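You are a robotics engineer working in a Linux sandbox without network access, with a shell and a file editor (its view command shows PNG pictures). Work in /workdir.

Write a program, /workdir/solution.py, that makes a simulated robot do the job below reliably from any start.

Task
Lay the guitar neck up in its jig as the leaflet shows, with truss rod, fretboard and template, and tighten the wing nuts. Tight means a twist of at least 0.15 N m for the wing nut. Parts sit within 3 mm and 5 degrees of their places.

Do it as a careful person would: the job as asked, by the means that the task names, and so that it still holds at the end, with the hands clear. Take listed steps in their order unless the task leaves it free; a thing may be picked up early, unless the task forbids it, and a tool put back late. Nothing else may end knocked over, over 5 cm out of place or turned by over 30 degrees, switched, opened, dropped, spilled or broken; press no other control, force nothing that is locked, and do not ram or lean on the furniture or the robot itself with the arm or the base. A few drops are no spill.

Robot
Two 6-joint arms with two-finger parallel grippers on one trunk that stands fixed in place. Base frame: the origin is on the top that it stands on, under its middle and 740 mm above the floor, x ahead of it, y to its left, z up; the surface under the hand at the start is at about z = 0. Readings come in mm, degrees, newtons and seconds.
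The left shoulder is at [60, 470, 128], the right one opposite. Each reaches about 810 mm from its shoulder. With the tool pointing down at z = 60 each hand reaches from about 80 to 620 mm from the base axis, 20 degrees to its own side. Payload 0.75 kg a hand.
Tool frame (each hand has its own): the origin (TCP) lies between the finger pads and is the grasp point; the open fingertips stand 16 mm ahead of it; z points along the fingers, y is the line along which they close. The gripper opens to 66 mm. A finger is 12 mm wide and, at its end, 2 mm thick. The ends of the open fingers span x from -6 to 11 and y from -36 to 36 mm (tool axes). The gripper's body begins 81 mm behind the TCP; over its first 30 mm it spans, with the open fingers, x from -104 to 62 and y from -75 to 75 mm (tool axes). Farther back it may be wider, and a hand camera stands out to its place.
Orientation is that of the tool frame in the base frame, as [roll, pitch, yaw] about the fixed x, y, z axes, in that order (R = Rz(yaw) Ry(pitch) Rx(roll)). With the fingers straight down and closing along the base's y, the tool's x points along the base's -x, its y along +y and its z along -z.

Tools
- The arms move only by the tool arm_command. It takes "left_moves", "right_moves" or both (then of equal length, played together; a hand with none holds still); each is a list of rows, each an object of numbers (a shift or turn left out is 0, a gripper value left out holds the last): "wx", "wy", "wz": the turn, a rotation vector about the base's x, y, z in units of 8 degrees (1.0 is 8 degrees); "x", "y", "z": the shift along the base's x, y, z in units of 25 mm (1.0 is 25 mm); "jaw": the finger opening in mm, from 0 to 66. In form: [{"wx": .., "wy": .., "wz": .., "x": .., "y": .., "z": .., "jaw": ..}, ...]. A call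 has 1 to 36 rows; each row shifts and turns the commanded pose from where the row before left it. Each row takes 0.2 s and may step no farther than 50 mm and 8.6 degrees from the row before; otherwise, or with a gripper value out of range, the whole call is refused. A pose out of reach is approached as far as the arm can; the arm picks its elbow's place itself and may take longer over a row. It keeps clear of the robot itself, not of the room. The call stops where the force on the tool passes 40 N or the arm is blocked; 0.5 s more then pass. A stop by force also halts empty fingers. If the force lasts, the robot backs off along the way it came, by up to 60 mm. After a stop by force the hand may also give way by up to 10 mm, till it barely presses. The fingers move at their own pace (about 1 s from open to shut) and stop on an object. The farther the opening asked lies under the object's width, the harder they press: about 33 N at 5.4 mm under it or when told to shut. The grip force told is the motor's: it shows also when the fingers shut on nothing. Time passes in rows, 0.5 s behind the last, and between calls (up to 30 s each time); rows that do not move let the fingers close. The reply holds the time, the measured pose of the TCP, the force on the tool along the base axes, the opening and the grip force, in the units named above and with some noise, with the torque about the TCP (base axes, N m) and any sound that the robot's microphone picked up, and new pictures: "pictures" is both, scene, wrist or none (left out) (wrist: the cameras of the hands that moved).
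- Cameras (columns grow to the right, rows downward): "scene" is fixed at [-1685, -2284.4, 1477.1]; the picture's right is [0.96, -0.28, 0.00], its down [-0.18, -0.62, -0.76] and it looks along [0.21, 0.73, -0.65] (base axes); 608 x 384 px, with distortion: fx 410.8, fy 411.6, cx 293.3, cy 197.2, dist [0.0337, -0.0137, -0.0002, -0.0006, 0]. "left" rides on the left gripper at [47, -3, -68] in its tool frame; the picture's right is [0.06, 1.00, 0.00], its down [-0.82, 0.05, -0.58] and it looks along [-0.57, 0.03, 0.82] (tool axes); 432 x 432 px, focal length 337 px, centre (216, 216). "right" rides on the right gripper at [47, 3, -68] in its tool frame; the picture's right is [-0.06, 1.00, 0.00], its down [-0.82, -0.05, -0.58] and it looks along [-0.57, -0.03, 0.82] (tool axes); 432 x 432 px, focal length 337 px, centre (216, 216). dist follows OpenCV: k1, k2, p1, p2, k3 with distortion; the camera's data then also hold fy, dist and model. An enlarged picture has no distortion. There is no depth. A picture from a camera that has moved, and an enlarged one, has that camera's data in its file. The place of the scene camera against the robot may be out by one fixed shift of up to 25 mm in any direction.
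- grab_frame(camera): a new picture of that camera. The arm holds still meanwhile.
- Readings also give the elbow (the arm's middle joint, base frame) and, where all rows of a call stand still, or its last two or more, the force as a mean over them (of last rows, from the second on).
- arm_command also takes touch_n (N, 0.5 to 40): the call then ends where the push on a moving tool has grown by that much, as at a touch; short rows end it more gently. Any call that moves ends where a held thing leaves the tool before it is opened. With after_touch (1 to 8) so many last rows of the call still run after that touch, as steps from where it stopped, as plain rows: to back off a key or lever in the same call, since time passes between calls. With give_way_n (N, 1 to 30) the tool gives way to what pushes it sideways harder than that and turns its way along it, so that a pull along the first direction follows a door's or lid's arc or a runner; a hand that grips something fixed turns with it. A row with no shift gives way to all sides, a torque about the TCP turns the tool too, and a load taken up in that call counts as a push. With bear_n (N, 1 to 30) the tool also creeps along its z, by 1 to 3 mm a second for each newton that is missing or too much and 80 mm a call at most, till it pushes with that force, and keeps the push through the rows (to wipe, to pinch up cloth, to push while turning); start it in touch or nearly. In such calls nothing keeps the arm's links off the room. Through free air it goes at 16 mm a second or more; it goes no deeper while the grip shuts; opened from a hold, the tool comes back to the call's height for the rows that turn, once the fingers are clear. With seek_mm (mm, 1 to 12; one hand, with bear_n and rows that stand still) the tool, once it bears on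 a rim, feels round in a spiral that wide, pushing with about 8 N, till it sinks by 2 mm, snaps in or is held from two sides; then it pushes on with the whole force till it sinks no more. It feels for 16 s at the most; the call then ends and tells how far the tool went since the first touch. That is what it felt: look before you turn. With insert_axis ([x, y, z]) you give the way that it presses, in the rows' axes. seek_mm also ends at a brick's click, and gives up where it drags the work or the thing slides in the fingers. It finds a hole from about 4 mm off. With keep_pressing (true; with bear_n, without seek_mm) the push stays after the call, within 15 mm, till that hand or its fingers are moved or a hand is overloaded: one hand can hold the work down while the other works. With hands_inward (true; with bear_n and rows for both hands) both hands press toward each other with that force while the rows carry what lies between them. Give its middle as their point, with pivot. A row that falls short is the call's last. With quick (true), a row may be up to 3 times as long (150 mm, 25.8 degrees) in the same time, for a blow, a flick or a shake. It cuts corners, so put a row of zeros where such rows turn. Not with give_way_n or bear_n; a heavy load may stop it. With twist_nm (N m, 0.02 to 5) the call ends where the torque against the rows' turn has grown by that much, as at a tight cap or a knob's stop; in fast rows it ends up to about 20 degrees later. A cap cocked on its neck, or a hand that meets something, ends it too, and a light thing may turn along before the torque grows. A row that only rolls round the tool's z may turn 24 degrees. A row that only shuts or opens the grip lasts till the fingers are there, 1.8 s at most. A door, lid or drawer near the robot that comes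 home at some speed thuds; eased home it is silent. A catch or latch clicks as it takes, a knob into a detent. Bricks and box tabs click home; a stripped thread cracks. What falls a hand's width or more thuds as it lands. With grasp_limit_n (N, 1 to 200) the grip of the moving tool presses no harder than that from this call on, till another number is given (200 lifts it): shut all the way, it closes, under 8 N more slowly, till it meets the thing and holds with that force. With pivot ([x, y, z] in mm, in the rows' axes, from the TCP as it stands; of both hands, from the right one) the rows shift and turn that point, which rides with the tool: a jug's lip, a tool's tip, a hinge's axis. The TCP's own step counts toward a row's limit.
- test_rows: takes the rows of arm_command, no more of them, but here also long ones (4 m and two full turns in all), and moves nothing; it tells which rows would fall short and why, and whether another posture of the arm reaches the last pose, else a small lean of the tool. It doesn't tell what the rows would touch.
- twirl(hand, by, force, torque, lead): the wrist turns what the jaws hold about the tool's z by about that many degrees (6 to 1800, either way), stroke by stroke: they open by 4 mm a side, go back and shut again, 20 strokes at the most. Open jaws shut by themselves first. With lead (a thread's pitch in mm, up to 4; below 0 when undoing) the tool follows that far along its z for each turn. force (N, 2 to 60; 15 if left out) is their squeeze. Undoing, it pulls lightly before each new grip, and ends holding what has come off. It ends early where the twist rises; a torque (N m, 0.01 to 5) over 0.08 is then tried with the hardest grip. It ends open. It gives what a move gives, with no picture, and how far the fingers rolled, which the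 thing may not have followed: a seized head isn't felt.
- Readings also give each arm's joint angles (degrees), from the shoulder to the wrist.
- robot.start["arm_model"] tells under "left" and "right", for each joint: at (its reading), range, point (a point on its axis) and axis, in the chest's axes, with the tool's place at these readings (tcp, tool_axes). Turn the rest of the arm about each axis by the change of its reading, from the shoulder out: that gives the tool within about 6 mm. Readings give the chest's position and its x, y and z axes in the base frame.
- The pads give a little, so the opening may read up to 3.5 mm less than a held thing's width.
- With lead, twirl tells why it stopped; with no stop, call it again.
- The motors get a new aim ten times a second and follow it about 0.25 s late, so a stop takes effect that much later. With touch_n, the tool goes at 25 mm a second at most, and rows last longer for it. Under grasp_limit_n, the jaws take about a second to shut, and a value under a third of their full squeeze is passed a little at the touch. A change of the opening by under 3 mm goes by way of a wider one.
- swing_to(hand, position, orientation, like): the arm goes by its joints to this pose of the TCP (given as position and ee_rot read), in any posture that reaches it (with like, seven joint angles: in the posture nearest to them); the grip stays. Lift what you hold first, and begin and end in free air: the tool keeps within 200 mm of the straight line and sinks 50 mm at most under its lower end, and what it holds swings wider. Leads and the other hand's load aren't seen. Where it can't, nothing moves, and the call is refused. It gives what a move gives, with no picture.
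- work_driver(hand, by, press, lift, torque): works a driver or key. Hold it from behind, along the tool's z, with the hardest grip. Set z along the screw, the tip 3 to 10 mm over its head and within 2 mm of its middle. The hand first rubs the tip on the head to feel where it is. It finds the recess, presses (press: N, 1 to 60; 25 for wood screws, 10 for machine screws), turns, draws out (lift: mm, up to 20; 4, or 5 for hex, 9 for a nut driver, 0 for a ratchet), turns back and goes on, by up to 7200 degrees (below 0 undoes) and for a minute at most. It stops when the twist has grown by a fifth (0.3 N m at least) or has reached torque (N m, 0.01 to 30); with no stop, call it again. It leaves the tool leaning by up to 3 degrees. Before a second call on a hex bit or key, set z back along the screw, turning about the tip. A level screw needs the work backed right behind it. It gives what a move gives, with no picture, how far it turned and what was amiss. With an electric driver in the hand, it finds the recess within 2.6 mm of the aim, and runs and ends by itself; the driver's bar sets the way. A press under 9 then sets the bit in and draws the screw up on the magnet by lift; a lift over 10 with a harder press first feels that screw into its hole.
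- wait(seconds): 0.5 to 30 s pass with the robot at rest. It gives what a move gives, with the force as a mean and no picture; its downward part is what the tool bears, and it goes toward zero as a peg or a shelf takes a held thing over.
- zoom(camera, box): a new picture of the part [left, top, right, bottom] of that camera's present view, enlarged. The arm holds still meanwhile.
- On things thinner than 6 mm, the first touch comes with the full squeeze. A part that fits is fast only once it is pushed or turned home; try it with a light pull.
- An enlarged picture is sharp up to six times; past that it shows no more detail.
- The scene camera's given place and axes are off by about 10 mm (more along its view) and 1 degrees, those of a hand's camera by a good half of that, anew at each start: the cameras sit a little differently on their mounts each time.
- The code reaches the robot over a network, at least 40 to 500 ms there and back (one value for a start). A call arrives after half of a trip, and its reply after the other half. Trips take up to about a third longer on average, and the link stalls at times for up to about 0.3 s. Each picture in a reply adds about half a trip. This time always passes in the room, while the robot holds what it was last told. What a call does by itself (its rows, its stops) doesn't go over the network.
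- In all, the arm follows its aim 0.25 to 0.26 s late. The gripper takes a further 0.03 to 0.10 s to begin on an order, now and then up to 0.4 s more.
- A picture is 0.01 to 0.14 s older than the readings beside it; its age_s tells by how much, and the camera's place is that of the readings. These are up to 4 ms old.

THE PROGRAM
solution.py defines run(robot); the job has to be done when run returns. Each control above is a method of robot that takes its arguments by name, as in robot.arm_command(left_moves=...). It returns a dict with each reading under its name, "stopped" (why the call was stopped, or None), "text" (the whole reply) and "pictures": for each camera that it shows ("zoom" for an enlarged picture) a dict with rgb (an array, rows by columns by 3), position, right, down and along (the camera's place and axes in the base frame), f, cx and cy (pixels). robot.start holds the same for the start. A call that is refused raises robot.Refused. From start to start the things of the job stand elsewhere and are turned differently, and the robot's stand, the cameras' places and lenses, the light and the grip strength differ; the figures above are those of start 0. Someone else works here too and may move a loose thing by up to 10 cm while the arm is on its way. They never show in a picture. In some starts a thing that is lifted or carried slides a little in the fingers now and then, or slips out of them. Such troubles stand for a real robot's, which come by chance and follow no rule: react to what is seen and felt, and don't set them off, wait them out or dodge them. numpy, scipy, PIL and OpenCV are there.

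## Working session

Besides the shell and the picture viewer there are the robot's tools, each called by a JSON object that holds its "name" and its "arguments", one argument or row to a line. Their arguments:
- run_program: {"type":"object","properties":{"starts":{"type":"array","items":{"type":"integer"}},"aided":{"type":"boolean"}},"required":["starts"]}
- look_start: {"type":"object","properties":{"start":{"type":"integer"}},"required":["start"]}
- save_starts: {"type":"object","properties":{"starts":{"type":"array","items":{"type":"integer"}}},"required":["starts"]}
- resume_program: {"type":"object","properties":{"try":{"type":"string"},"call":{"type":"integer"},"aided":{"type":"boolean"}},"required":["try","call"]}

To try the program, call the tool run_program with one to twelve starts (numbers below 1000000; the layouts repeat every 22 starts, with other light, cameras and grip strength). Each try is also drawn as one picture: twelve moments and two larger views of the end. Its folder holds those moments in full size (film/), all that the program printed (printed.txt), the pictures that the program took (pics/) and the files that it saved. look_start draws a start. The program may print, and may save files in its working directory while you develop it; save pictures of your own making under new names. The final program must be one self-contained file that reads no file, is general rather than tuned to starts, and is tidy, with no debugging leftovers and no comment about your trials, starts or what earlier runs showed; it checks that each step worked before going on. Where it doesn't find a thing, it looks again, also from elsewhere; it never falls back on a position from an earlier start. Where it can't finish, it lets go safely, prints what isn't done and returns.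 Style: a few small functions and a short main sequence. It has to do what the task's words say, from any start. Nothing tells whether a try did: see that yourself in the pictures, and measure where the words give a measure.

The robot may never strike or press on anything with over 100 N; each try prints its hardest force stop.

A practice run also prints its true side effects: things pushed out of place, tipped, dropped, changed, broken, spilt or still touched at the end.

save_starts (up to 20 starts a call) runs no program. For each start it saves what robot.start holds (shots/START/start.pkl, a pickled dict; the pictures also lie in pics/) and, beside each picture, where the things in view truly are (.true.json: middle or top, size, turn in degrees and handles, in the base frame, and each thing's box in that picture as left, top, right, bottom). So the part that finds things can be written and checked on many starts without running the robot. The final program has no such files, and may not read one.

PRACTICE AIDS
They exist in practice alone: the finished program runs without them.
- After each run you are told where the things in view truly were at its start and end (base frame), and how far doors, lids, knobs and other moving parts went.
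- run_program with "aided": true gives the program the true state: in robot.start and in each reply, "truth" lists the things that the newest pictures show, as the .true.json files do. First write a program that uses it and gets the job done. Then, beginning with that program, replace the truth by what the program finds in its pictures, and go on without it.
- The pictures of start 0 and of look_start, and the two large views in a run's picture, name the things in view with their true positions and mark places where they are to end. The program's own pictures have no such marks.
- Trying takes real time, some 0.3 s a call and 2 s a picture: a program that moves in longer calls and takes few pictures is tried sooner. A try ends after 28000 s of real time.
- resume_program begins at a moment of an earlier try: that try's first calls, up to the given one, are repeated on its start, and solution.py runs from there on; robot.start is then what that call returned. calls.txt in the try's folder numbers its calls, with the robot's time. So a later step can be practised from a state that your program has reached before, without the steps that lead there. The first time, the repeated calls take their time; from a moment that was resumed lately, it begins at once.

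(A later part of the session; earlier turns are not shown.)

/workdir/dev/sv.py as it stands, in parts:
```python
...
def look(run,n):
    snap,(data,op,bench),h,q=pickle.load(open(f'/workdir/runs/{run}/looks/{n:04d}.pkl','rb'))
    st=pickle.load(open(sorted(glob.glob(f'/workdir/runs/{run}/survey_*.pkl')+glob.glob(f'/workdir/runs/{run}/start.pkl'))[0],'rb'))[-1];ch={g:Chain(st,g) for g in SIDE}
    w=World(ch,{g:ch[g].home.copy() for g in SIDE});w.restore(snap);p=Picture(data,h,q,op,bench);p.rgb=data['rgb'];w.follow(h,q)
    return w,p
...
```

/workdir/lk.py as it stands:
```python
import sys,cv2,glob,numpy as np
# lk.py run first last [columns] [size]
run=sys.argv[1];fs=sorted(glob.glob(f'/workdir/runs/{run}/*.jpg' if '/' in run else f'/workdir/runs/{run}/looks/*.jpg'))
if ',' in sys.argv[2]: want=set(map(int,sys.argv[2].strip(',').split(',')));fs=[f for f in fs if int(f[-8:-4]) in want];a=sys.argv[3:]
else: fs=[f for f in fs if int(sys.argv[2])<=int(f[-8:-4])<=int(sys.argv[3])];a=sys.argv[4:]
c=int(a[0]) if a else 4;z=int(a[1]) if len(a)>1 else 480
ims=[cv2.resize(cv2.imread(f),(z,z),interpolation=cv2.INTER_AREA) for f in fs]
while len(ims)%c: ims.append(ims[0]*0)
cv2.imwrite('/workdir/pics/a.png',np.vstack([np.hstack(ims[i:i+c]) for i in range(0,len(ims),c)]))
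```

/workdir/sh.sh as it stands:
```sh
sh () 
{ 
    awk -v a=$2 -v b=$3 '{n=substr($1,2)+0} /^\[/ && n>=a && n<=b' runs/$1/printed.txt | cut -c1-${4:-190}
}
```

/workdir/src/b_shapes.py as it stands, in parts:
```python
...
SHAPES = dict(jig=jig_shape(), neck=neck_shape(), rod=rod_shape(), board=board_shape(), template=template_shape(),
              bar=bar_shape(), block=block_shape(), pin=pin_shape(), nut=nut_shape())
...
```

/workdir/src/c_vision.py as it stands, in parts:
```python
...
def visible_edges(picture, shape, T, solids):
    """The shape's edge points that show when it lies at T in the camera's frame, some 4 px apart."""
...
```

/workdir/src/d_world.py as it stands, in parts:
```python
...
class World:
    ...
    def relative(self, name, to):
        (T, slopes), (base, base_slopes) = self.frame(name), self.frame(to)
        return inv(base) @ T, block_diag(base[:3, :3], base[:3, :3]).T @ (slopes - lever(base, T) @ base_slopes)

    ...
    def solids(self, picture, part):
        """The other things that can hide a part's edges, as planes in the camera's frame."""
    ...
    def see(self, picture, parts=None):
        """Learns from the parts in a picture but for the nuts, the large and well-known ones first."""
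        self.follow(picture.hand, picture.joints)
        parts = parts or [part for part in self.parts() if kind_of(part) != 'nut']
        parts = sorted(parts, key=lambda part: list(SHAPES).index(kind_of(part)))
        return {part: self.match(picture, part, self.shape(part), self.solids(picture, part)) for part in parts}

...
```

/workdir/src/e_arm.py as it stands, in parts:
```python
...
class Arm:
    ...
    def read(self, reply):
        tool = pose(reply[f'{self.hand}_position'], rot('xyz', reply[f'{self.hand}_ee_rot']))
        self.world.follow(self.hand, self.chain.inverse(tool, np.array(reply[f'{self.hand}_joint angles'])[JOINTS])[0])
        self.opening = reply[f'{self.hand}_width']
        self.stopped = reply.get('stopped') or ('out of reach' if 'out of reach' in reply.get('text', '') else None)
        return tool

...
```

```bash
cd /workdir && . ./sh.sh; sh 025_start13 578 640 230 | grep -v "search\|relook"
```

```text
[578 1074s] TURN nut 3 0.2 False z 1.6 tool [410.58 167.48  81.24] give [ 2.07  1.18 -1.89 -0.18 -0.31  1.51] F [-1.3, 1.8, 0.3] M [-0.07, -0.01, 0.09] w 12.0 roll 153.7
[582 1082s] settle left [-0.23  0.21 -0.39  0.01  0.1   0.04] lag [-0.17  0.34  0.09 -0.44  0.02  0.09]
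[583 1086s] TURN nut 3 0.2 False z 1.1 tool [409.64 167.47  82.45] give [ 0.58  0.77 -1.09 -0.03  0.04  1.37] F [1.0, 0.8, 4.3] M [0.11, 0.06, 0.1] w 12.5 roll 153.7
[585 1091s] settle left [-0.25  0.23  1.17  0.06 -0.03 -0.11] lag [-0.2   0.46  0.12 -0.38 -0.16  0.15]
[586 1094s] TURN nut 3 0.2 False z 0.6 tool [409.75 167.65  80.78] give [ 0.57  1.08 -1.4   0.09  0.14  1.25] F [2.2, 1.0, 1.9] M [0.05, 0.04, 0.12] w 12.3 roll 153.7
[587 1096s] jaw 54 tool [407.35 166.73  80.03] give [-1.83  0.19 -2.2   0.18  0.42  0.35] F [-2.4, 1.7, 0.7] M [-0.01, -0.09, -0.02] w 54.1
[588 1096s] look left jig:0.17 neck:1.00 board:1.00 bar 1:0.78
[588 1096s] sweep 0.45 [ 0 -2] (0.0,0.0,0.0 yaw -24.00 tilt 0.00)
[588 1096s]    nut True jig (-5.0,46.0,61.4 yaw 54.85 tilt 0.01)
[588 1096s]     TRUE nut 3 [414.0, 170.0, 72.0] yaw -33.0 tilt 0 z [63.0, 81.0] est (409.1,166.7,61.7 yaw -35.08 tilt 0.03)
[588 1096s] ON STUD nut 3 True z -0.2 TRUE bar 1 [368.0, 170.0, 54.0] yaw -89.0 tilt 0 z [46.0, 62.0] est (362.9,166.5,45.7 yaw 90.61 tilt 0.10)
[589 1098s] jaw 54 tool [407.45 166.02  80.69] give [-1.93  0.09 -2.5   0.31  0.48  0.35] F [-2.1, 1.9, 1.6] M [-0.04, -0.09, 0.0] w 54.1
[590 1100s] lift 45.0 tool [406.88 165.44 124.36] give [ -5.48  -0.03 -17.07   1.46   2.11  -0.11] F [0.0, 0.7, -4.9] M [-0.05, -0.1, 0.04] w 54.1
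[591 1102s] CHECKPOINT started nut 3 cpu 126
[591 1102s] plan nut 2 (90.5,601.5,0.0 yaw 41.79 tilt 0.00) None
[591 1102s] plan nut 2 (90.5,601.5,0.0 yaw 41.79 tilt 0.00) None
[591 1102s] plan nut 2 (90.5,601.5,0.0 yaw 41.79 tilt 0.00) ('left', 14.2, '(6.2,2.3,16.5 yaw 20.00 tilt 20.00)', '(200.0,0.0,0.0 yaw 0.00 tilt 0.00)')
[593 1106s] look left 
[593 1106s] sweep 0.62 [-1  4] (0.0,0.0,0.0 yaw -8.00 tilt 0.00)
[593 1106s]    nut True None (91.2,602.3,-0.0 yaw 33.79 tilt 0.00)
[593 1106s]     TRUE nut 2 [94.0, 605.0, 9.0] yaw -146.0 tilt 0 z [0.0, 18.0] est (91.2,602.3,-0.0 yaw 33.79 tilt 0.00)
[594 1108s] jaw 28 tool [119.96 648.91 148.68] give [ 3.64 -0.95 -1.02 -0.38 -0.48 -0.61] F [1.2, 3.8, 0.4] M [0.06, -0.05, -0.12] w 27.9
[596 1110s] look left 
[596 1110s] sweep 0.58 [ 1 -2] (0.0,0.0,0.0 yaw 0.00 tilt 0.00)
[596 1110s]    nut True None (90.7,602.1,-0.0 yaw 33.79 tilt 0.00)
[596 1110s]     TRUE nut 2 [94.0, 605.0, 9.0] yaw -146.0 tilt 0 z [0.0, 18.0] est (90.7,602.1,-0.0 yaw 33.79 tilt 0.00)
[598 1114s] settle left [0.14 0.06 0.51 0.04 0.02 0.04] lag [-0.17 -0.2  -0.28  0.01  0.37 -0.32]
[599 1116s] lower 25.5 tool [ 93.86 606.62  16.31] give [ 0.   -1.21  2.66 -0.22 -0.08 -0.24] F [-0.5, -2.2, 27.0] M [-0.54, -0.3, 0.02] w 28.1
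[599 1116s] found at left [ 0.    0.   -0.07  0.    0.    0.  ]
[600 1118s] lower -1.2 tool [ 93.87 606.67  16.36] give [ 0.   -1.21  1.5  -0.22 -0.08 -0.24] F [-1.9, -3.3, 27.2] M [-0.35, -0.39, 0.03] w 28.1
[601 1118s] look left 
[601 1118s] sweep 0.61 [ 2 -2] (0.0,0.0,0.0 yaw 0.00 tilt 0.00)
[601 1118s]    nut True None (90.1,602.1,-0.0 yaw 33.79 tilt 0.00)
[601 1118s]     TRUE nut 2 [94.0, 605.0, 9.0] yaw -146.0 tilt 0 z [0.0, 18.0] est (90.1,602.1,-0.0 yaw 33.79 tilt 0.00)
[601 1118s] close in True [-0.36  0.44 -0.37  0.11 -0.25  0.06]
[602 1120s] NOTE arm_command stopped in row 1 (left hand): the force on the tool passed its limit at 40 N (the readings are from after the stop); the commanded pose is now the measured one stopped in row 1 (left hand): the force o
[602 1120s] jaw 0 tool [ 95.54 605.18  16.76] give [0. 0. 0. 0. 0. 0.] F [0.3, 1.8, 1.8] M [-0.02, 0.0, 0.1] w 16.6
[604 1123s] lift 45.0 tool [ 98.61 621.69  79.37] give [-0.32 -2.64 -5.77 -0.94 -0.04 -0.56] F [0.8, -0.8, -4.7] M [0.07, -0.01, -0.04] w 17.0
[604 1123s] TAKEN nut 2
[608 1130s] look left jig:1.00 nut 2 in hand moved [-0. -0. -0.  0.  0. -0.]
[608 1130s] sweep 0.08 [-4  3] (0.0,0.0,0.0 yaw -15.00 tilt 0.00)
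[608 1130s]    nut False left (-0.2,0.0,-17.4 yaw -21.25 tilt 20.25)
[608 1130s]     TRUE nut 2 [96.0, 606.0, 9.0] yaw -133.0 tilt 0 z [0.0, 18.0] est (201.2,1.8,36.1 yaw 0.46 tilt 0.71)
[610 1134s] settle left [-0.27  0.55  0.95  0.32 -0.02  0.26] lag [-0.43  0.47  0.12 -0.19 -0.08 -0.72]
[611 1136s] lower 13.1 tool [205.74   1.65  14.22] give [-0.38 -0.07  0.76  0.    0.03  0.49] F [1.6, -0.4, 5.6] M [0.06, 0.08, -0.09] w 16.9
[612 1137s] lower 3.0 tool [205.84   1.46  14.21] give [-0.27 -0.28  3.76  0.    0.04  0.59] F [1.4, 1.7, 10.3] M [0.25, 0.07, -0.13] w 17.5
[613 1138s] jaw 28 tool [207.04  -1.11  14.68] give [ 0.81 -2.88  4.29 -0.74 -0.14  0.92] F [0.2, 2.1, 5.7] M [-0.12, 0.01, 0.05] w 27.8
[614 1141s] lift 45.0 tool [206.16  -0.75  58.45] give [ -6.48   4.92 -16.96   2.11   1.17  -0.36] F [-0.1, 0.4, -4.5] M [-0.11, 0.0, -0.05] w 28.3
[615 1142s] SET DOWN nut 2 (200.0,-0.8,0.0 yaw 0.51 tilt 0.00) wanted (200.0,0.0,0.0 yaw 0.00 tilt 0.00)
[616 1142s] look left 
[616 1142s] sweep 0.00 None False
[616 1142s] sweep 0.00 None False
[616 1142s]    nut False None (200.0,-0.8,0.0 yaw 0.51 tilt 0.00)
[616 1142s]     
[616 1142s] MISHAP Mishap does not stay where it is put in pick_for < start_nut < persist < fit_nuts < run < <module> < _run_code < _run_module_as_main
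[619 1149s] look right jig:0.83 neck:0.17 board:0.71 template:0.80 bar 0:1.00 bar 1:0.57
[621 1151s] look right jig:0.78 neck:0.29 board:0.64 template:0.85 bar 0:1.00 bar 1:0.50
[623 1154s] look right jig:0.88 neck:0.23 board:0.72 template:0.78 bar 0:1.00 bar 1:0.55
[623 1154s] guesses nut 2 (42.0,-28.3,0.0 yaw -116.25 tilt 0.00) (46.5,-7.3,0.0 yaw 90.54 tilt 0.00) (36.0,24.2,0.0 yaw -53.57 tilt 0.00) (300.0,30.2,0.0 yaw -116.25 tilt 0.00) (300.0,6.2,0.0 yaw -67.50 tilt 0.00)
[625 1158s] look right 
[625 1158s] sweep 0.14 [16 -5] (0.0,0.0,0.0 yaw 0.00 tilt 0.00)
[625 1158s] sweep 0.20 [ 24 -37] (-1.8,-8.5,10.9 yaw 168.00 tilt 120.00)
[625 1158s]    nut False None (42.0,-28.3,0.0 yaw -116.25 tilt 0.00)
[627 1162s] look right 
[627 1162s] sweep 0.18 [-4 -1] (0.0,0.0,0.0 yaw 0.00 tilt 0.00)
[627 1162s] sweep 0.22 [47 47] (4.6,7.3,10.9 yaw -32.00 tilt 120.00)
[627 1162s]    nut False None (46.5,-7.3,0.0 yaw 90.54 tilt 0.00)
[630 1170s] look left 
[630 1170s] sweep 0.17 [ -3 -16] (0.0,0.0,0.0 yaw -4.00 tilt 0.00)
[630 1170s] sweep 0.23 [29 19] (5.9,8.1,6.9 yaw -36.00 tilt 90.00)
[630 1170s]    nut False None (36.0,24.2,0.0 yaw -53.57 tilt 0.00)
[632 1174s] look left jig:0.93 neck:0.07 board:1.00 template:1.00
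[632 1174s] sweep 0.21 [7 3] (0.0,0.0,0.0 yaw 12.00 tilt 0.00)
[632 1174s] sweep 0.21 [7 3] (0.0,0.0,0.0 yaw 12.00 tilt 0.00)
[632 1174s]    nut False None (300.0,30.2,0.0 yaw -116.25 tilt 0.00)
[634 1179s] look left jig:1.00 neck:0.45 board:1.00 template:1.00
[634 1179s] sweep 0.22 [9 1] (0.0,0.0,0.0 yaw -8.00 tilt 0.00)
[634 1179s] sweep 0.25 [22 16] (-9.7,-2.4,6.9 yaw 104.00 tilt 90.00)
[634 1179s]    nut False None (300.0,6.2,0.0 yaw -67.50 tilt 0.00)
[636 1183s] look left jig:1.00 neck:1.00 board:1.00 pin 1:1.00
[636 1183s] sweep 0.20 [5 3] (0.0,0.0,0.0 yaw -12.00 tilt 0.00)
[636 1183s] sweep 0.23 [20 39] (-3.0,8.1,10.9 yaw 20.00 tilt 120.00)
[636 1183s]    nut False None (300.0,85.7,0.0 yaw 111.43 tilt 0.00)
[639 1190s] look right jig:1.00 neck:0.07 template:1.00
[639 1190s] sweep 0.32 [-7 42] (0.0,0.0,0.0 yaw -12.00 tilt 0.00)
[639 1190s] sweep 0.41 [-45   9] (-8.2,-2.7,10.9 yaw 108.00 tilt 120.00)
[639 1190s]    nut True None (305.0,-96.6,10.9 yaw 47.46 tilt 120.00)
[639 1190s] VISIT nut 2 True
[639 1190s] FOUND AGAIN nut 2 (305.0,-96.6,10.9 yaw 47.46 tilt 120.00) TRUE nut 2 [414.0, 170.0, 72.0] yaw -33.0 tilt 0 z [63.0, 81.0] est (305.0,-96.6,10.9 yaw 47.46 tilt 120.00)
[639 1190s] plan nut 2 (305.0,-96.6,10.9 yaw 47.46 tilt 120.00) None
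[639 1190s] MISHAP Mishap is out of reach in pick_for < start_nut < persist < fit_nuts < run < <module> < _run_code < _run_module_as_main
```

```bash
cd /workdir && python3 lk.py 025_start13/nuts 585 700 5 320
```

```text
(no output)
```

View /workdir/pics/a.png

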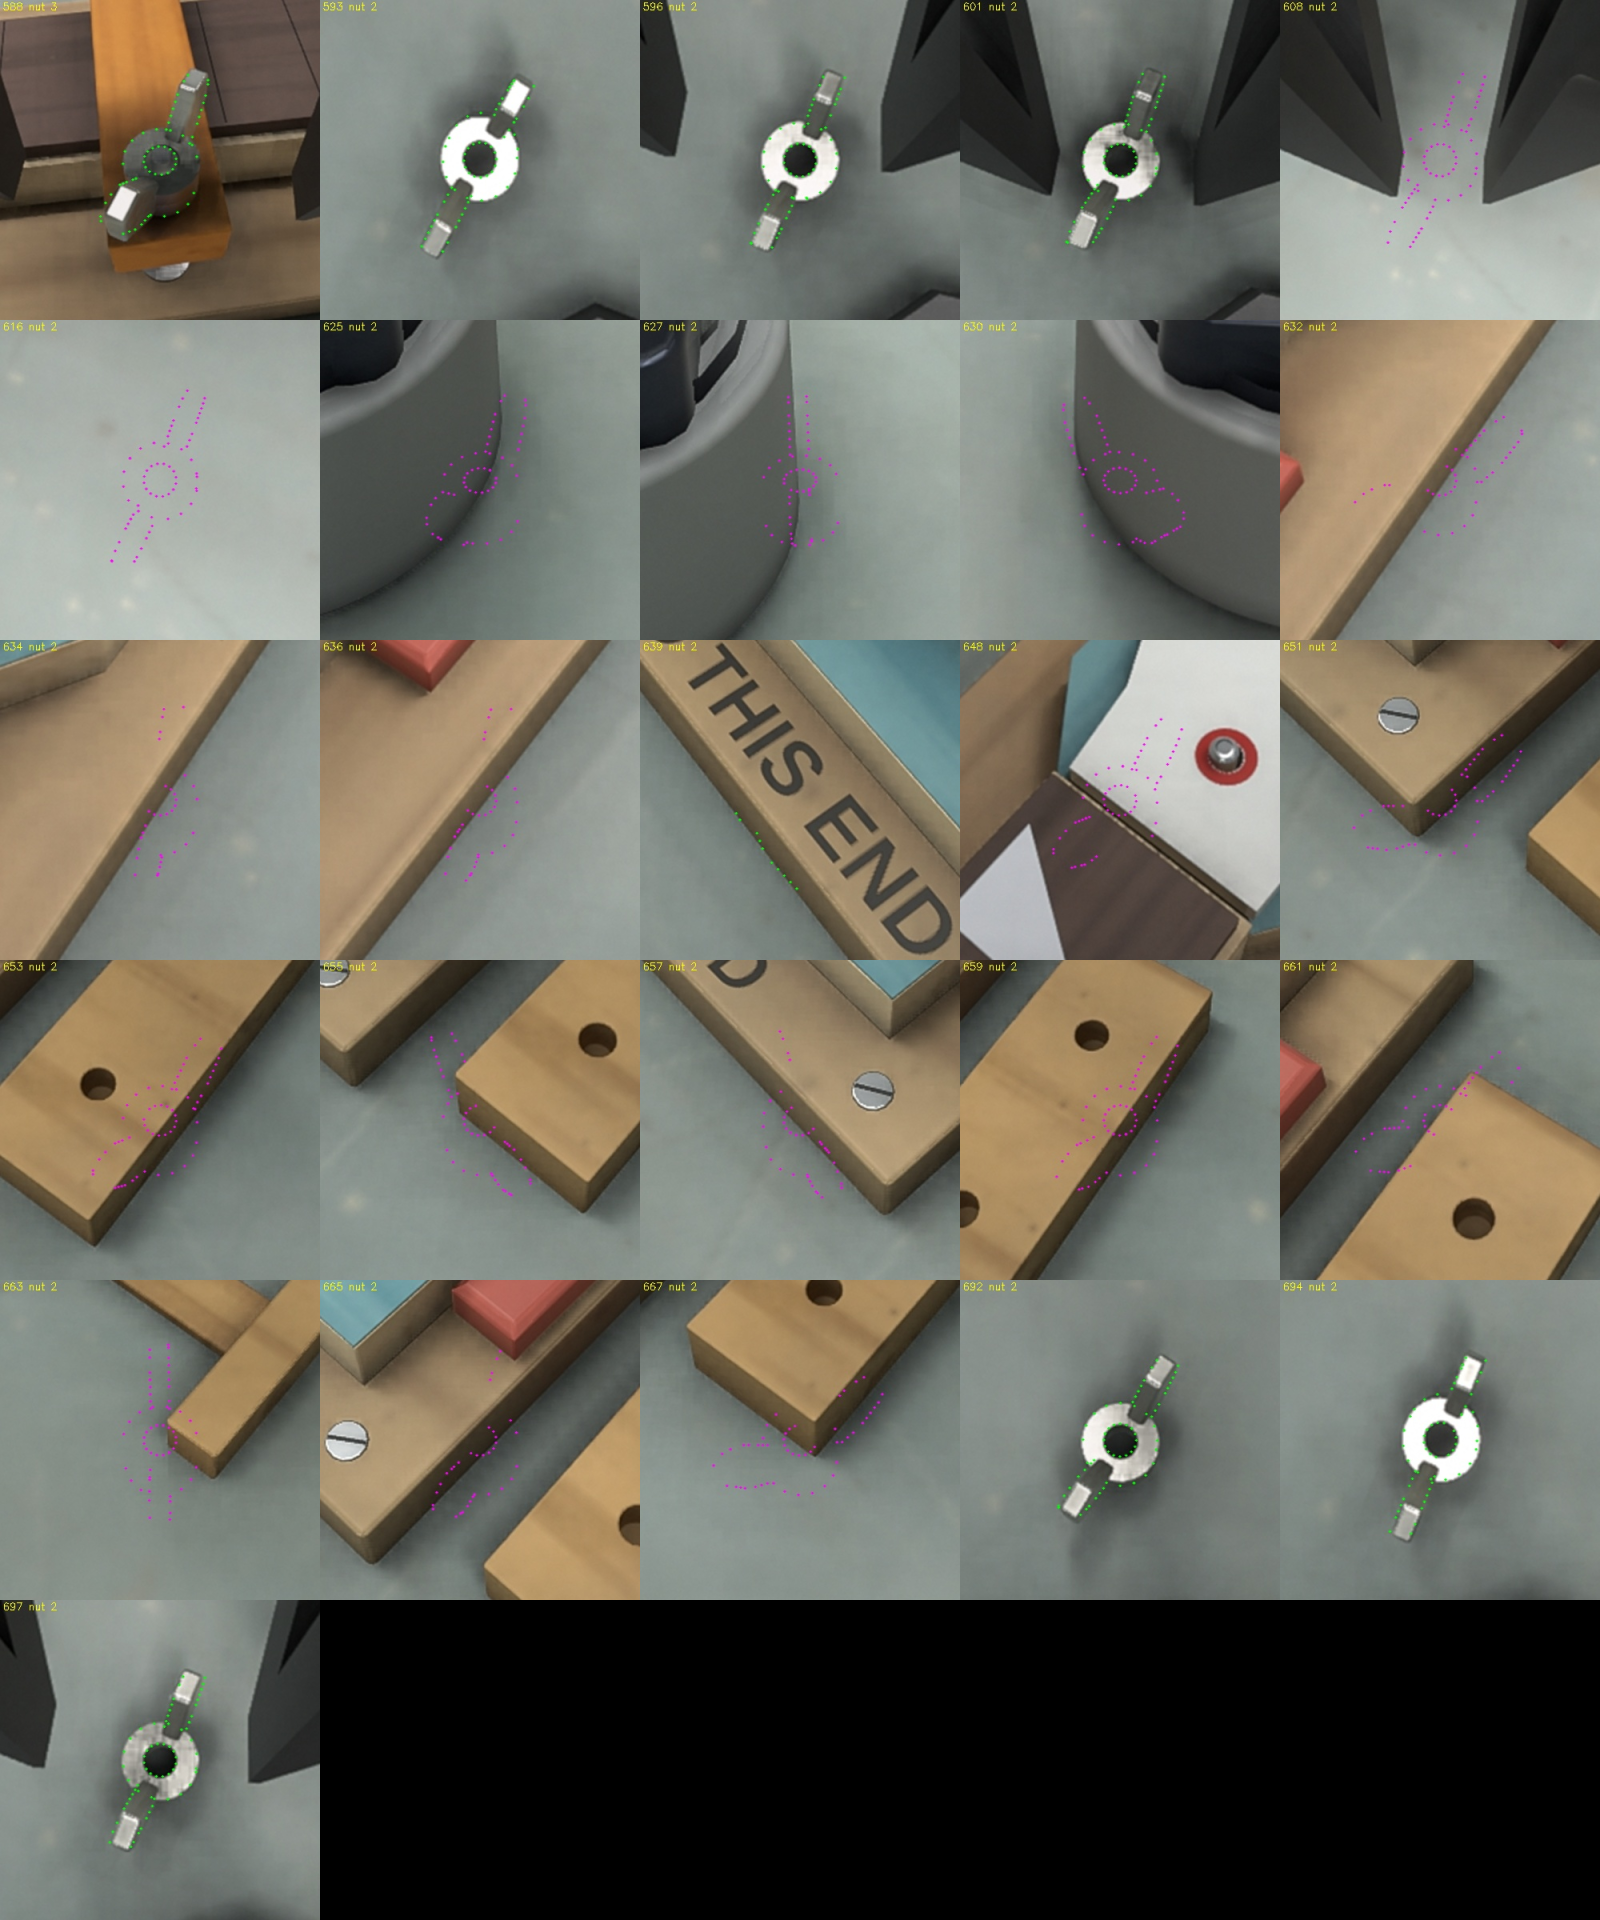

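```bash
cd /workdir && . ./sh.sh; sh 025_start20 228 304 200 | grep -v "search\|relook"
```

```text
[228 353s] settle left [-1.67  0.98 -1.06  0.15  0.03 -0.2 ] lag [-0.25  0.73 -0.14 -0.09  0.28 -0.28]
[229 354s] lower 10.9 tool [487.95  90.09  28.68] give [-0.09  0.06 -0.41 -0.08  0.09  0.19] F [2.0, -1.6, 2.8] M [0.05, 0.04, -0.04] w 66.0
[229 354s] close in True [ 0.45 -0.56 -0.55 -0.07  0.18  0.23]
[230 356s] jaw 0 tool [487.13  90.59  25.67] give [-0.86  0.54 -3.42  0.02  0.19  0.19] F [3.6, -0.7, 3.1] M [-0.04, 0.04, -0.07] w 48.9
[231 358s] lift 45.0 tool [487.1   91.59  62.09] give [ -4.76   0.9  -23.76   1.62   1.86   0.05] F [2.4, -1.5, -4.4] M [-0.1, -0.05, -0.02] w 48.9
[231 358s] TAKEN board
[232 358s] look left board:0.90 board in hand moved [-1.13 -0.08 -3.32 -0.27 -0.08  0.28]
[232 358s]     TRUE board [480.0, 88.0, 51.0] yaw -90.0 tilt 1 z [46.0, 57.0] est (486.8,92.2,47.6 yaw -89.87 tilt 0.72)
[234 362s] look left jig:0.91 board:0.85 template:1.00 bar 0:1.00 bar 1:1.00 board in hand moved [ 0.01 -0.   -0.04  0.01  0.02  0.  ]
[234 362s]     TRUE board [317.0, 8.0, 122.0] yaw -90.0 tilt 2 z [113.0, 131.0] est (324.4,11.5,119.2 yaw -90.11 tilt 1.62)
[236 364s] look left jig:0.58 board:0.89 bar 0:0.67 bar 1:1.00 board in hand moved [ 0.01 -0.01 -0.02 -0.01  0.01 -0.01]
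[236 364s]     TRUE board [318.0, 8.0, 78.0] yaw -90.0 tilt 1 z [72.0, 83.0] est (325.2,11.8,74.9 yaw -90.11 tilt 0.63)
[239 366s] look right jig:0.53 neck:0.82 board:0.98 bar 1:1.00 board in hand moved [ 0.68  0.01  0.35 -0.16 -0.14 -0.03]
[239 366s]     TRUE board [318.0, 8.0, 78.0] yaw -90.0 tilt 1 z [73.0, 83.0] est (325.2,12.5,74.5 yaw -90.07 tilt 0.50)
[240 369s] settle left [-0.51  0.8   0.32 -0.05  0.28  0.12] lag [-0.16  0.9  -0.36 -0.38  0.27 -0.26]
[241 369s] look left jig:0.68 board:0.87 bar 0:1.00 bar 1:0.18 board in hand moved [-0.61 -0.02 -0.35  0.05  0.12  0.01]
[241 369s]     TRUE board [319.0, 6.0, 65.0] yaw -90.0 tilt 0 z [61.0, 68.0] est (326.1,9.6,60.9 yaw -90.11 tilt 0.35)
[242 369s] look right jig:0.79 neck:0.86 board:0.98 bar 1:1.00 board in hand moved [ 0.65  0.    0.52 -0.03 -0.01 -0.06]
[242 369s]     TRUE board [319.0, 6.0, 64.0] yaw -90.0 tilt 0 z [60.0, 67.0] est (326.1,10.3,60.3 yaw -90.05 tilt 0.37)
[247 378s] settle left [-0.8  -0.05 -0.59  0.05 -0.04  0.06] lag [-0.25  0.27  0.78 -0.2  -0.28 -0.33]
[248 380s] lower 8.6 tool [325.79   9.5   64.32] give [ 0.16 -0.08  0.06  0.07  0.13  0.17] F [0.9, -1.2, 1.7] M [0.24, 0.07, -0.07] w 48.9
[249 381s] lower 6.1 tool [325.56   8.37  62.02] give [-0.02 -1.22  3.8  -0.32 -0.09  0.08] F [3.5, -5.9, 9.6] M [0.31, -0.11, -0.02] w 48.9
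[250 382s] lower 2.3 tool [325.57   8.05  62.03] give [-0.02 -1.52  6.11 -0.32 -0.1   0.07] F [1.5, -2.1, 11.1] M [0.35, -0.05, -0.06] w 48.9
[250 382s] INSERT board False [ 1.52  0.27  8.58  0.07 -0.39 -0.03]
[251 384s] lift 25.0 tool [326.25   7.83  82.33] give [ -4.13   1.89 -21.94   2.14   1.48   0.03] F [0.1, -0.4, -5.1] M [-0.05, -0.06, -0.02] w 48.9
[252 384s] look left jig:0.62 board:0.89 bar 0:1.00 bar 1:1.00 board in hand moved [-0.58  0.01 -0.28  0.19  2.45 -0.07]
[252 384s]     TRUE board [319.0, 4.0, 71.0] yaw -90.0 tilt 3 z [58.0, 85.0] est (326.1,8.8,68.4 yaw -89.95 tilt 2.49)
[255 386s] look right jig:0.66 neck:0.65 board:0.98 bar 1:1.00 board in hand moved [-0.04  0.07 -0.58 -0.17 -0.13 -0.02]
[255 386s]     TRUE board [319.0, 4.0, 72.0] yaw -90.0 tilt 2 z [60.0, 85.0] est (326.2,8.8,69.0 yaw -89.92 tilt 2.36)
[256 388s] settle left [-0.3   1.14 -0.78  0.14 -0.17 -0.19] lag [-0.29  0.47  0.32 -0.02 -0.   -0.22]
[257 388s] look left jig:0.64 board:0.89 bar 0:1.00 bar 1:1.00 board in hand moved [ 0.05 -0.04  0.53  0.04  0.13  0.01]
[257 388s]     TRUE board [318.0, 5.0, 65.0] yaw -90.0 tilt 0 z [62.0, 68.0] est (325.6,9.6,62.3 yaw -89.83 tilt 0.14)
[258 388s] look right jig:0.76 neck:0.85 board:0.99 bar 1:1.00 board in hand moved [ 0.38 -0.13  1.48 -0.01  0.21  0.01]
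[258 388s]     TRUE board [318.0, 5.0, 64.0] yaw -90.0 tilt 0 z [60.0, 67.0] est (325.4,9.9,60.7 yaw -89.84 tilt 0.12)
[262 395s] settle left [-0.22 -0.37 -0.01  0.12 -0.07  0.03] lag [-0.37  0.57  0.25 -0.02  0.05 -0.46]
[263 397s] lower 8.0 tool [324.75  10.87  66.39] give [-0.63  0.31  0.69 -0.06  0.04  0.19] F [1.0, -1.6, 1.0] M [0.05, 0.01, -0.05] w 48.9
[264 398s] lower 5.2 tool [324.2   11.15  60.45] give [-1.09  0.54 -0.11  0.04  0.05  0.19] F [1.2, -2.2, 1.8] M [0.08, 0.01, -0.01] w 48.9
[265 400s] lower 5.9 tool [324.18  10.44  57.39] give [-1.08 -0.19  2.74 -0.06  0.04  0.19] F [2.0, -1.5, 7.3] M [0.22, -0.12, 0.03] w 48.9
[266 401s] lower 2.8 tool [324.17  10.42  57.42] give [-1.07 -0.2   5.58 -0.16 -0.07  0.19] F [0.6, -1.3, 11.5] M [0.23, -0.11, 0.05] w 48.9
[267 418s] NOTE arm_command None the left tool went since the first touch: [2.0, -2.1, 0.2]
[267 418s] SOUGHT tool [326.28   7.95  57.71] give [0. 0. 0. 0. 0. 0.] F [-13.5, 17.4, 9.7] M [-0.04, -0.34, 0.46] w 48.9
[267 418s] INSERT board False [ 2.23  0.71  3.1  -0.73  0.56  0.24]
[268 419s] lift 25.0 tool [334.53   5.72  74.02] give [  3.3   -0.06 -25.89   1.45   1.07   0.68] F [-2.5, 2.6, -5.1] M [-0.16, 0.08, 0.48] w 48.9
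[269 419s] look left jig:0.68 neck:0.31 board:0.89 bar 0:1.00 bar 1:1.00 board in hand moved [-1.61  0.12 -1.39  0.12 -1.76 -0.45]
[269 419s]     TRUE board [327.0, 1.0, 63.0] yaw -89.0 tilt 2 z [54.0, 72.0] est (334.4,5.0,59.8 yaw -88.64 tilt 1.53)
[272 421s] look right jig:0.38 neck:0.85 board:0.93 bar 1:1.00 pin 1:1.00 board in hand moved [ 0.21  0.31 -1.61 -0.11 -0.11 -0.06]
[272 421s]     TRUE board [328.0, 1.0, 65.0] yaw -89.0 tilt 2 z [56.0, 74.0] est (334.8,5.3,61.4 yaw -88.59 tilt 1.60)
[274 425s] settle left [ 1.28 -0.26  1.12 -0.3   0.14 -0.07] lag [-0.16  0.57  0.48 -0.31  0.02 -0.13]
[275 425s] look left jig:0.65 board:0.86 bar 0:1.00 board in hand moved [-0.14 -0.18  1.45  0.01  0.18  0.03]
[275 425s]     TRUE board [316.0, 6.0, 61.0] yaw -90.0 tilt 1 z [56.0, 67.0] est (323.5,10.2,58.3 yaw -89.83 tilt 0.53)
[276 425s] look right jig:0.87 neck:0.71 board:0.95 bar 1:1.00 board in hand moved [ 0.78 -0.22  0.78 -0.02  0.11 -0.01]
[276 425s]     TRUE board [316.0, 6.0, 61.0] yaw -90.0 tilt 1 z [55.0, 67.0] est (323.2,10.9,57.5 yaw -89.81 tilt 0.64)
[281 434s] settle left [-0.02 -0.26  0.66  0.11  0.15  0.06] lag [-0.19  0.49  0.29 -0.33  0.07 -0.12]
[282 435s] lower 7.3 tool [325.44   9.85  64.92] give [ 0.07  0.05 -0.32 -0.05 -0.08 -0.01] F [0.7, -1.4, 1.7] M [0.11, -0.01, -0.04] w 48.9
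[283 437s] lower 5.9 tool [325.19   9.95  59.4 ] give [-0.09  0.09 -0.05 -0.15 -0.08  0.09] F [0.6, -0.6, 1.5] M [0.04, 0.0, -0.07] w 48.9
[284 438s] lower 5.5 tool [324.97   9.64  56.93] give [-0.27 -0.24  2.97 -0.15 -0.08  0.1 ] F [-0.7, 2.2, 6.1] M [0.13, 0.2, -0.12] w 48.9
[285 439s] lower 2.5 tool [324.97   9.63  56.94] give [-0.27 -0.24  5.43 -0.15 -0.08  0.1 ] F [1.5, 0.1, 10.8] M [0.33, 0.33, -0.12] w 48.9
[285 439s] INSERT board False [ 0.02 -0.45  3.15  0.15 -0.25 -0.04]
[286 441s] lift 25.0 tool [325.34  10.01  77.  ] give [ -4.59   2.69 -22.12   2.04   1.48   0.01] F [-0.3, 0.1, -4.9] M [-0.09, -0.02, -0.06] w 48.9
[287 441s] look left jig:0.64 board:0.86 bar 0:1.00 board in hand moved [-0.85  0.09 -0.61  0.16 -0.11  0.03]
[287 441s]     TRUE board [318.0, 6.0, 66.0] yaw -90.0 tilt 0 z [62.0, 70.0] est (325.3,9.7,63.0 yaw -90.02 tilt 0.14)
[290 443s] look right jig:0.62 neck:0.73 board:0.96 bar 1:1.00 board in hand moved [ 0.01  0.05 -0.36 -0.15 -0.12 -0.04]
[290 443s]     TRUE board [318.0, 5.0, 67.0] yaw -90.0 tilt 0 z [64.0, 70.0] est (325.3,9.7,63.3 yaw -89.97 tilt 0.05)
[291 445s] settle left [-0.18  0.34  1.69 -0.02 -0.13 -0.05] lag [-0.23  0.73  0.21 -0.23  0.01 -0.12]
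[292 445s] look left jig:0.57 board:0.90 bar 0:0.65 board in hand moved [-0.   -0.03  0.32  0.03  0.11  0.03]
[292 445s]     TRUE board [318.0, 5.0, 63.0] yaw -90.0 tilt 0 z [59.0, 66.0] est (325.6,9.4,59.9 yaw -89.82 tilt 0.07)
[293 445s] look right jig:0.72 neck:0.79 board:0.98 bar 1:1.00 board in hand moved [ 0.52 -0.09  0.73 -0.01  0.02 -0.03]
[293 445s]     TRUE board [318.0, 5.0, 63.0] yaw -90.0 tilt 0 z [59.0, 66.0] est (325.5,9.9,59.1 yaw -89.79 tilt 0.08)
[298 454s] settle left [ 0.28 -1.84  0.49 -0.04 -0.16  0.14] lag [-0.24  0.48  0.47 -0.25  0.03 -0.23]
[299 456s] lower 7.5 tool [325.53  10.39  66.23] give [ 0.22 -0.46  1.06 -0.08  0.07  0.04] F [1.9, -0.9, 1.5] M [0.1, 0.01, -0.02] w 48.9
[300 457s] lower 4.6 tool [324.99   9.87  61.08] give [-0.25 -1.02  0.48 -0.08  0.07  0.04] F [1.0, -1.1, 0.5] M [0.12, -0.02, -0.08] w 48.9
[301 458s] lower 5.1 tool [325.16   9.65  57.22] give [-0.02 -1.27  1.73 -0.08  0.07  0.04] F [1.0, -0.4, 5.2] M [0.13, -0.08, 0.01] w 48.9
[302 460s] lower 3.9 tool [325.05   9.63  57.16] give [-0.11 -1.28  5.5  -0.27 -0.04  0.05] F [2.3, -2.8, 10.4] M [0.23, -0.13, -0.01] w 48.9
[303 476s] NOTE arm_command None the left tool went since the first touch: [1.7, -2.4, 0.3]
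[303 476s] SOUGHT tool [326.65   7.04  57.92] give [0. 0. 0. 0. 0. 0.] F [-9.2, 16.0, 7.9] M [-0.04, -0.27, 0.66] w 49.1
[303 476s] INSERT board False [ 2.72  0.82  4.06 -1.06  0.43 -2.04]
[304 478s] lift 25.0 tool [326.87   4.34  75.6 ] give [ -4.65  -0.57 -24.51   1.96   1.06  -0.4 ] F [-4.0, 6.5, -4.4] M [-0.1, 0.08, 0.51] w 49.2
[304 478s] MISHAP Mishap does not go in in lower_into < fit_in < persist < fit_each < run < <module> < _run_code < _run_module_as_main
```

```bash
cd /workdir && . ./sh.sh; sh 025_start17 305 340 200 | grep -v "search\|relook"; echo; sh 025_start20 468 482 200; echo; sh 025_start20 372 384 200
```

```text
[306 488s] settle left [-0.32 -2.26  2.2  -0.01  0.    0.07] lag [-0.25  0.81  0.17 -0.15 -0.02 -0.55]
[307 490s] lower 14.4 tool [ 261.49 -129.42   25.32] give [-0.02  1.08  2.67 -0.1   0.09  0.46] F [0.8, -0.6, 1.3] M [0.1, 0.02, 0.04] w 42.1
[307 490s] close in True [-0.65  0.26  4.77  0.01  0.13  0.28]
[308 491s] jaw 0 tool [ 261.65 -129.63   24.42] give [ 0.19  0.86  1.78 -0.2   0.08  0.46] F [0.2, 0.2, 4.2] M [0.12, 0.02, -0.13] w 23.0
[309 493s] lift 45.0 tool [ 260.68 -128.05   64.26] give [ -5.99   3.62 -25.07   2.45   1.33  -0.14] F [-0.7, -0.5, -3.8] M [-0.05, -0.06, -0.06] w 23.0
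[309 493s] TAKEN bar 1
[313 498s] look left jig:1.00 neck:0.75 board:0.93 bar 1:1.00 bar 1 in hand moved [-0.16  0.01 -0.02 -0.14 -0.01  0.2 ]
[313 498s]     TRUE bar 1 [367.0, 169.0, 112.0] yaw -90.0 tilt 0 z [104.0, 120.0] est (370.7,169.7,103.3 yaw 89.84 tilt 0.32)
[314 500s] settle left [ 0.24 -1.11 -4.03  0.54  0.16 -0.32] lag [-0.39  0.11  0.34  0.06  0.01 -0.46]
[315 500s] look left jig:1.00 neck:0.80 board:0.94 bar 1:1.00 pin 0:0.23 bar 1 in hand moved [ 0.02  0.03 -0.01 -0.11  0.02  0.04]
[315 500s]     TRUE bar 1 [366.0, 171.0, 94.0] yaw -89.0 tilt 1 z [86.0, 102.0] est (369.5,171.5,85.6 yaw 90.28 tilt 0.49)
[316 500s] look left jig:0.88 neck:0.80 board:0.94 bar 1:1.00 pin 0:0.32 bar 1 in hand moved [-0.01  0.02 -0.02 -0.05 -0.01  0.01]
[316 500s]     TRUE bar 1 [366.0, 171.0, 94.0] yaw -89.0 tilt 1 z [85.0, 102.0] est (368.8,171.5,85.1 yaw 90.36 tilt 0.51)
[321 510s] settle left [-0.87  1.6   0.6   0.21 -0.08 -0.01] lag [-0.27  0.25  0.25 -0.03 -0.02 -0.04]
[322 511s] lower 7.4 tool [356.34 167.99  98.08] give [ 0.67 -1.94  2.89 -0.1  -0.07 -0.09] F [-0.3, -1.9, 8.5] M [0.18, 0.2, -0.01] w 23.0
[323 513s] lower 2.8 tool [356.52 167.87  98.  ] give [ 0.87 -2.04  5.61 -0.18 -0.18 -0.22] F [-1.3, 1.6, 12.9] M [0.22, 0.19, -0.03] w 23.0
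[323 513s] INSERT bar 1 False [ 3.15  1.22 27.02  0.11 -0.3  -0.28]
[324 514s] lift 25.0 tool [357.17 166.84 123.73] give [ -4.23   1.41 -14.52   1.46   1.41   0.27] F [-0.9, -0.2, -4.4] M [-0.06, -0.07, 0.02] w 23.0
[325 514s] look left jig:1.00 neck:0.76 board:0.94 bar 1:1.00 pin 0:0.31 bar 1 in hand moved [ 0.01  0.04 -0.08 -0.11 -0.   -0.15]
[325 514s]     TRUE bar 1 [369.0, 166.0, 107.0] yaw -90.0 tilt 0 z [99.0, 115.0] est (371.9,166.7,98.4 yaw 89.97 tilt 0.23)
[326 517s] settle left [-0.4  -0.73 -0.54 -0.26 -0.08 -0.01] lag [-0.33  0.29  0.07 -0.03  0.35 -0.22]
[327 517s] look left jig:1.00 neck:0.75 board:0.92 bar 1:1.00 pin 0:0.36 bar 1 in hand moved [-0.01  0.02  0.02 -0.04 -0.01  0.01]
[327 517s]     TRUE bar 1 [367.0, 171.0, 91.0] yaw -90.0 tilt 0 z [82.0, 99.0] est (370.4,171.7,81.9 yaw 89.89 tilt 0.26)
[328 517s] look left jig:1.00 neck:0.76 board:0.94 bar 1:1.00 pin 0:0.36 bar 1 in hand moved [ 0.    0.01  0.01 -0.03 -0.01  0.01]
[328 517s]     TRUE bar 1 [367.0, 171.0, 91.0] yaw -90.0 tilt 0 z [82.0, 99.0] est (370.3,171.7,81.8 yaw 89.89 tilt 0.29)
[333 526s] settle left [-0.43  0.18  0.73 -0.05 -0.01  0.24] lag [-0.45  0.18  0.25  0.01  0.01 -0.55]
[334 528s] lower 7.3 tool [355.46 170.21  97.33] give [-0.06 -0.42  2.1  -0.07 -0.11  0.15] F [-0.5, 2.3, 5.9] M [0.08, -0.05, -0.01] w 23.0
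[335 529s] lower 3.5 tool [355.04 170.25  92.28] give [-0.44 -0.34  0.59  0.1   0.11  0.21] F [1.5, 0.8, 3.4] M [0.19, 0.01, -0.04] w 23.0
[336 530s] lower 5.1 tool [355.27 170.12  85.93] give [-0.11 -0.38 -0.61  0.1   0.11  0.21] F [2.0, 1.4, 3.8] M [0.16, 0.02, 0.05] w 23.0
[337 532s] lower 6.4 tool [355.1  170.07  79.19] give [-0.19 -0.31 -0.97  0.1   0.11  0.31] F [0.7, 1.0, 2.8] M [0.14, 0.02, 0.03] w 23.0
[338 533s] lower 6.8 tool [355.43 170.55  72.11] give [ 0.25  0.25 -1.23  0.09  0.21  0.31] F [1.5, 1.6, 3.0] M [0.15, 0.02, 0.06] w 23.0
[338 533s] INSERT bar 1 True [ 0.29 -0.09  1.07 -0.33  0.03 -0.1 ]
[339 534s] jaw 42 tool [355.22 170.07  70.96] give [ 0.05 -0.16 -2.44  0.21  0.02  0.44] F [0.4, -0.4, 3.1] M [0.05, 0.11, -0.01] w 42.1
[340 536s] lift 45.0 tool [355.19 168.92 115.97] give [ -5.11   1.54 -15.13   1.14   1.48   0.44] F [0.9, -0.6, -4.1] M [-0.04, -0.06, 0.06] w 42.1

[471 744s] look right jig:1.00 board:0.95 bar 0:0.91 bar 0 in hand moved [-0.35 -0.03  0.13 -0.06 -0.58 -0.03]
[471 744s]     TRUE bar 0 [316.0, -78.0, 110.0] yaw -90.0 tilt 1 z [101.0, 118.0] est (323.9,-74.0,100.0 yaw 90.25 tilt 0.21)
[472 746s] settle right [ 0.87 -0.24 -0.05 -0.02 -0.12  0.13] lag [-0.22  0.27  0.46 -0.06 -0.13 -0.16]
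[473 746s] look right jig:1.00 board:0.94 bar 0:0.91 bar 0 in hand moved [ 0.02  0.01 -0.06 -0.03  0.05  0.  ]
[473 746s]     TRUE bar 0 [317.0, -79.0, 91.0] yaw -90.0 tilt 1 z [82.0, 100.0] est (324.5,-75.4,81.4 yaw 89.96 tilt 0.27)
[474 746s] look right jig:1.00 board:0.95 bar 0:0.91 bar 0 in hand moved [ 0.01  0.01 -0.02 -0.02  0.01  0.  ]
[474 746s]     TRUE bar 0 [317.0, -79.0, 91.0] yaw -90.0 tilt 1 z [82.0, 100.0] est (324.4,-75.4,81.3 yaw 89.95 tilt 0.28)
[477 752s] settle right [ 0.04 -0.34 -0.5  -0.33  0.13  0.09] lag [-0.19  0.51  0.03 -0.29  0.05 -0.2 ]
[478 754s] lower 8.5 tool [326.3  -74.99  93.42] give [-0.7   0.63  2.03  0.27  0.24 -0.04] F [2.1, 1.3, 7.8] M [-0.1, 0.15, -0.02] w 23.3
[479 755s] lower 4.2 tool [326.42 -75.    93.43] give [-0.6   0.63  6.22  0.37  0.14 -0.14] F [0.3, -0.6, 11.5] M [-0.19, 0.3, -0.04] w 23.3
[479 755s] INSERT bar 0 False [-0.91 -0.54 25.72 -0.06  0.52 -0.23]
[480 757s] lift 25.0 tool [326.08 -73.83 118.79] give [ -5.22  -0.67 -15.27  -1.64   1.59   0.23] F [0.9, 0.1, -3.9] M [0.05, -0.07, -0.09] w 23.3
[481 757s] look right jig:1.00 board:0.89 bar 0:0.91 bar 0 in hand moved [-0.08 -0.02 -0.01  0.01 -0.46  0.11]
[481 757s]     TRUE bar 0 [317.0, -78.0, 107.0] yaw -90.0 tilt 1 z [98.0, 115.0] est (324.5,-73.8,96.9 yaw 89.89 tilt 0.32)
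[482 760s] settle right [-0.22  1.2  -0.91  0.09 -0.17  0.05] lag [-0.32  0.41  0.   -0.19  0.35 -0.31]

[375 581s] look right jig:0.91 neck:1.00 board:1.00 template:0.84 bar 0:1.00 pin 1:0.76 template in hand moved [ 0.12 -0.   -0.96  0.14 -0.13 -0.13]
[375 581s]     TRUE template [317.0, -316.0, 75.0] yaw -89.0 tilt 0 z [72.0, 78.0] est (325.8,-312.1,72.1 yaw -89.68 tilt 0.30)
[376 584s] settle right [ 0.41 -0.36 -1.23  0.03  0.18  0.29] lag [-0.28  0.1   0.26 -0.33 -0.09  0.11]
[377 584s] look right jig:1.00 neck:1.00 board:1.00 template:0.75 bar 0:1.00 pin 1:1.00 template in hand moved [ 0.01  0.   -0.01  0.02 -0.01  0.  ]
[377 584s]     TRUE template [318.0, -317.0, 55.0] yaw -90.0 tilt 0 z [52.0, 59.0] est (326.1,-312.8,52.1 yaw -90.20 tilt 0.38)
[382 592s] settle right [-0.06 -0.1   0.36  0.06  0.05 -0.08] lag [-0.06  0.16  0.12 -0.28  0.12 -0.09]
[383 594s] lower 7.6 tool [ 327.99 -310.81   61.18] give [ 0.15  0.55  4.86  0.18 -0.11 -0.25] F [-2.9, -2.7, 15.5] M [-0.05, 0.06, 0.02] w 52.7
[383 594s] INSERT template False [-0.59  0.3  10.08  0.14  0.14 -0.24]
[384 596s] lift 25.0 tool [ 329.52 -309.11   88.79] give [-5.48 -0.19 -9.36 -0.8   1.64  0.13] F [0.9, -0.5, -4.4] M [0.02, -0.04, -0.06] w 52.7
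```

```bash
cd /workdir && cat > dev/n5.py <<'E'
exec(open('/workdir/dev/sv.py').read())
import re,collections
D=collections.defaultdict(list)
for d in sorted(glob.glob('/workdir/runs/025_start*')):
    run=d.split('/')[-1];L=open(d+'/printed.txt').read()
    for m in re.finditer(r'\[(\d+) \d+s\] sweep ([\d.]+) .*\n.*    nut True (\w+) .*\n.*TRUE (nut \d)',L):
        w,p=look(run,int(m[1]));w.see(p);n=m[4]
        k=len(visible_edges(p,SHAPES['nut'],w.relative(n,(p.hand,'camera'))[0],w.solids(p,n))[0])
        D[m[3] if m[3] in('None','jig') else 'hand',p.f>400].append((k,float(m[2])))
for k,v in D.items(): v=np.array(v);print(k,len(v),'points',np.percentile(v[:,0],[0,5,50,100]),'score',np.percentile(v[:,1],[0,5,50,100]))
E
OMP_NUM_THREADS=1 python3 dev/n5.py
```

```text
('None', True) 45 points [58. 59. 62. 67.] score [0.41 0.49 0.59 0.71]
('None', False) 33 points [56. 57. 59. 67.] score [0.39 0.41 0.52 0.66]
('hand', False) 42 points [55. 57. 59. 67.] score [0.35 0.42 0.54 0.66]
('hand', True) 18 points [61. 61. 62. 64.] score [0.32 0.36 0.46 0.61]
('jig', True) 63 points [57. 58. 60. 64.] score [0.3  0.37 0.48 0.63]
('jig', False) 7 points [58.  58.6 61.  62. ] score [0.35 0.36 0.39 0.57]
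```

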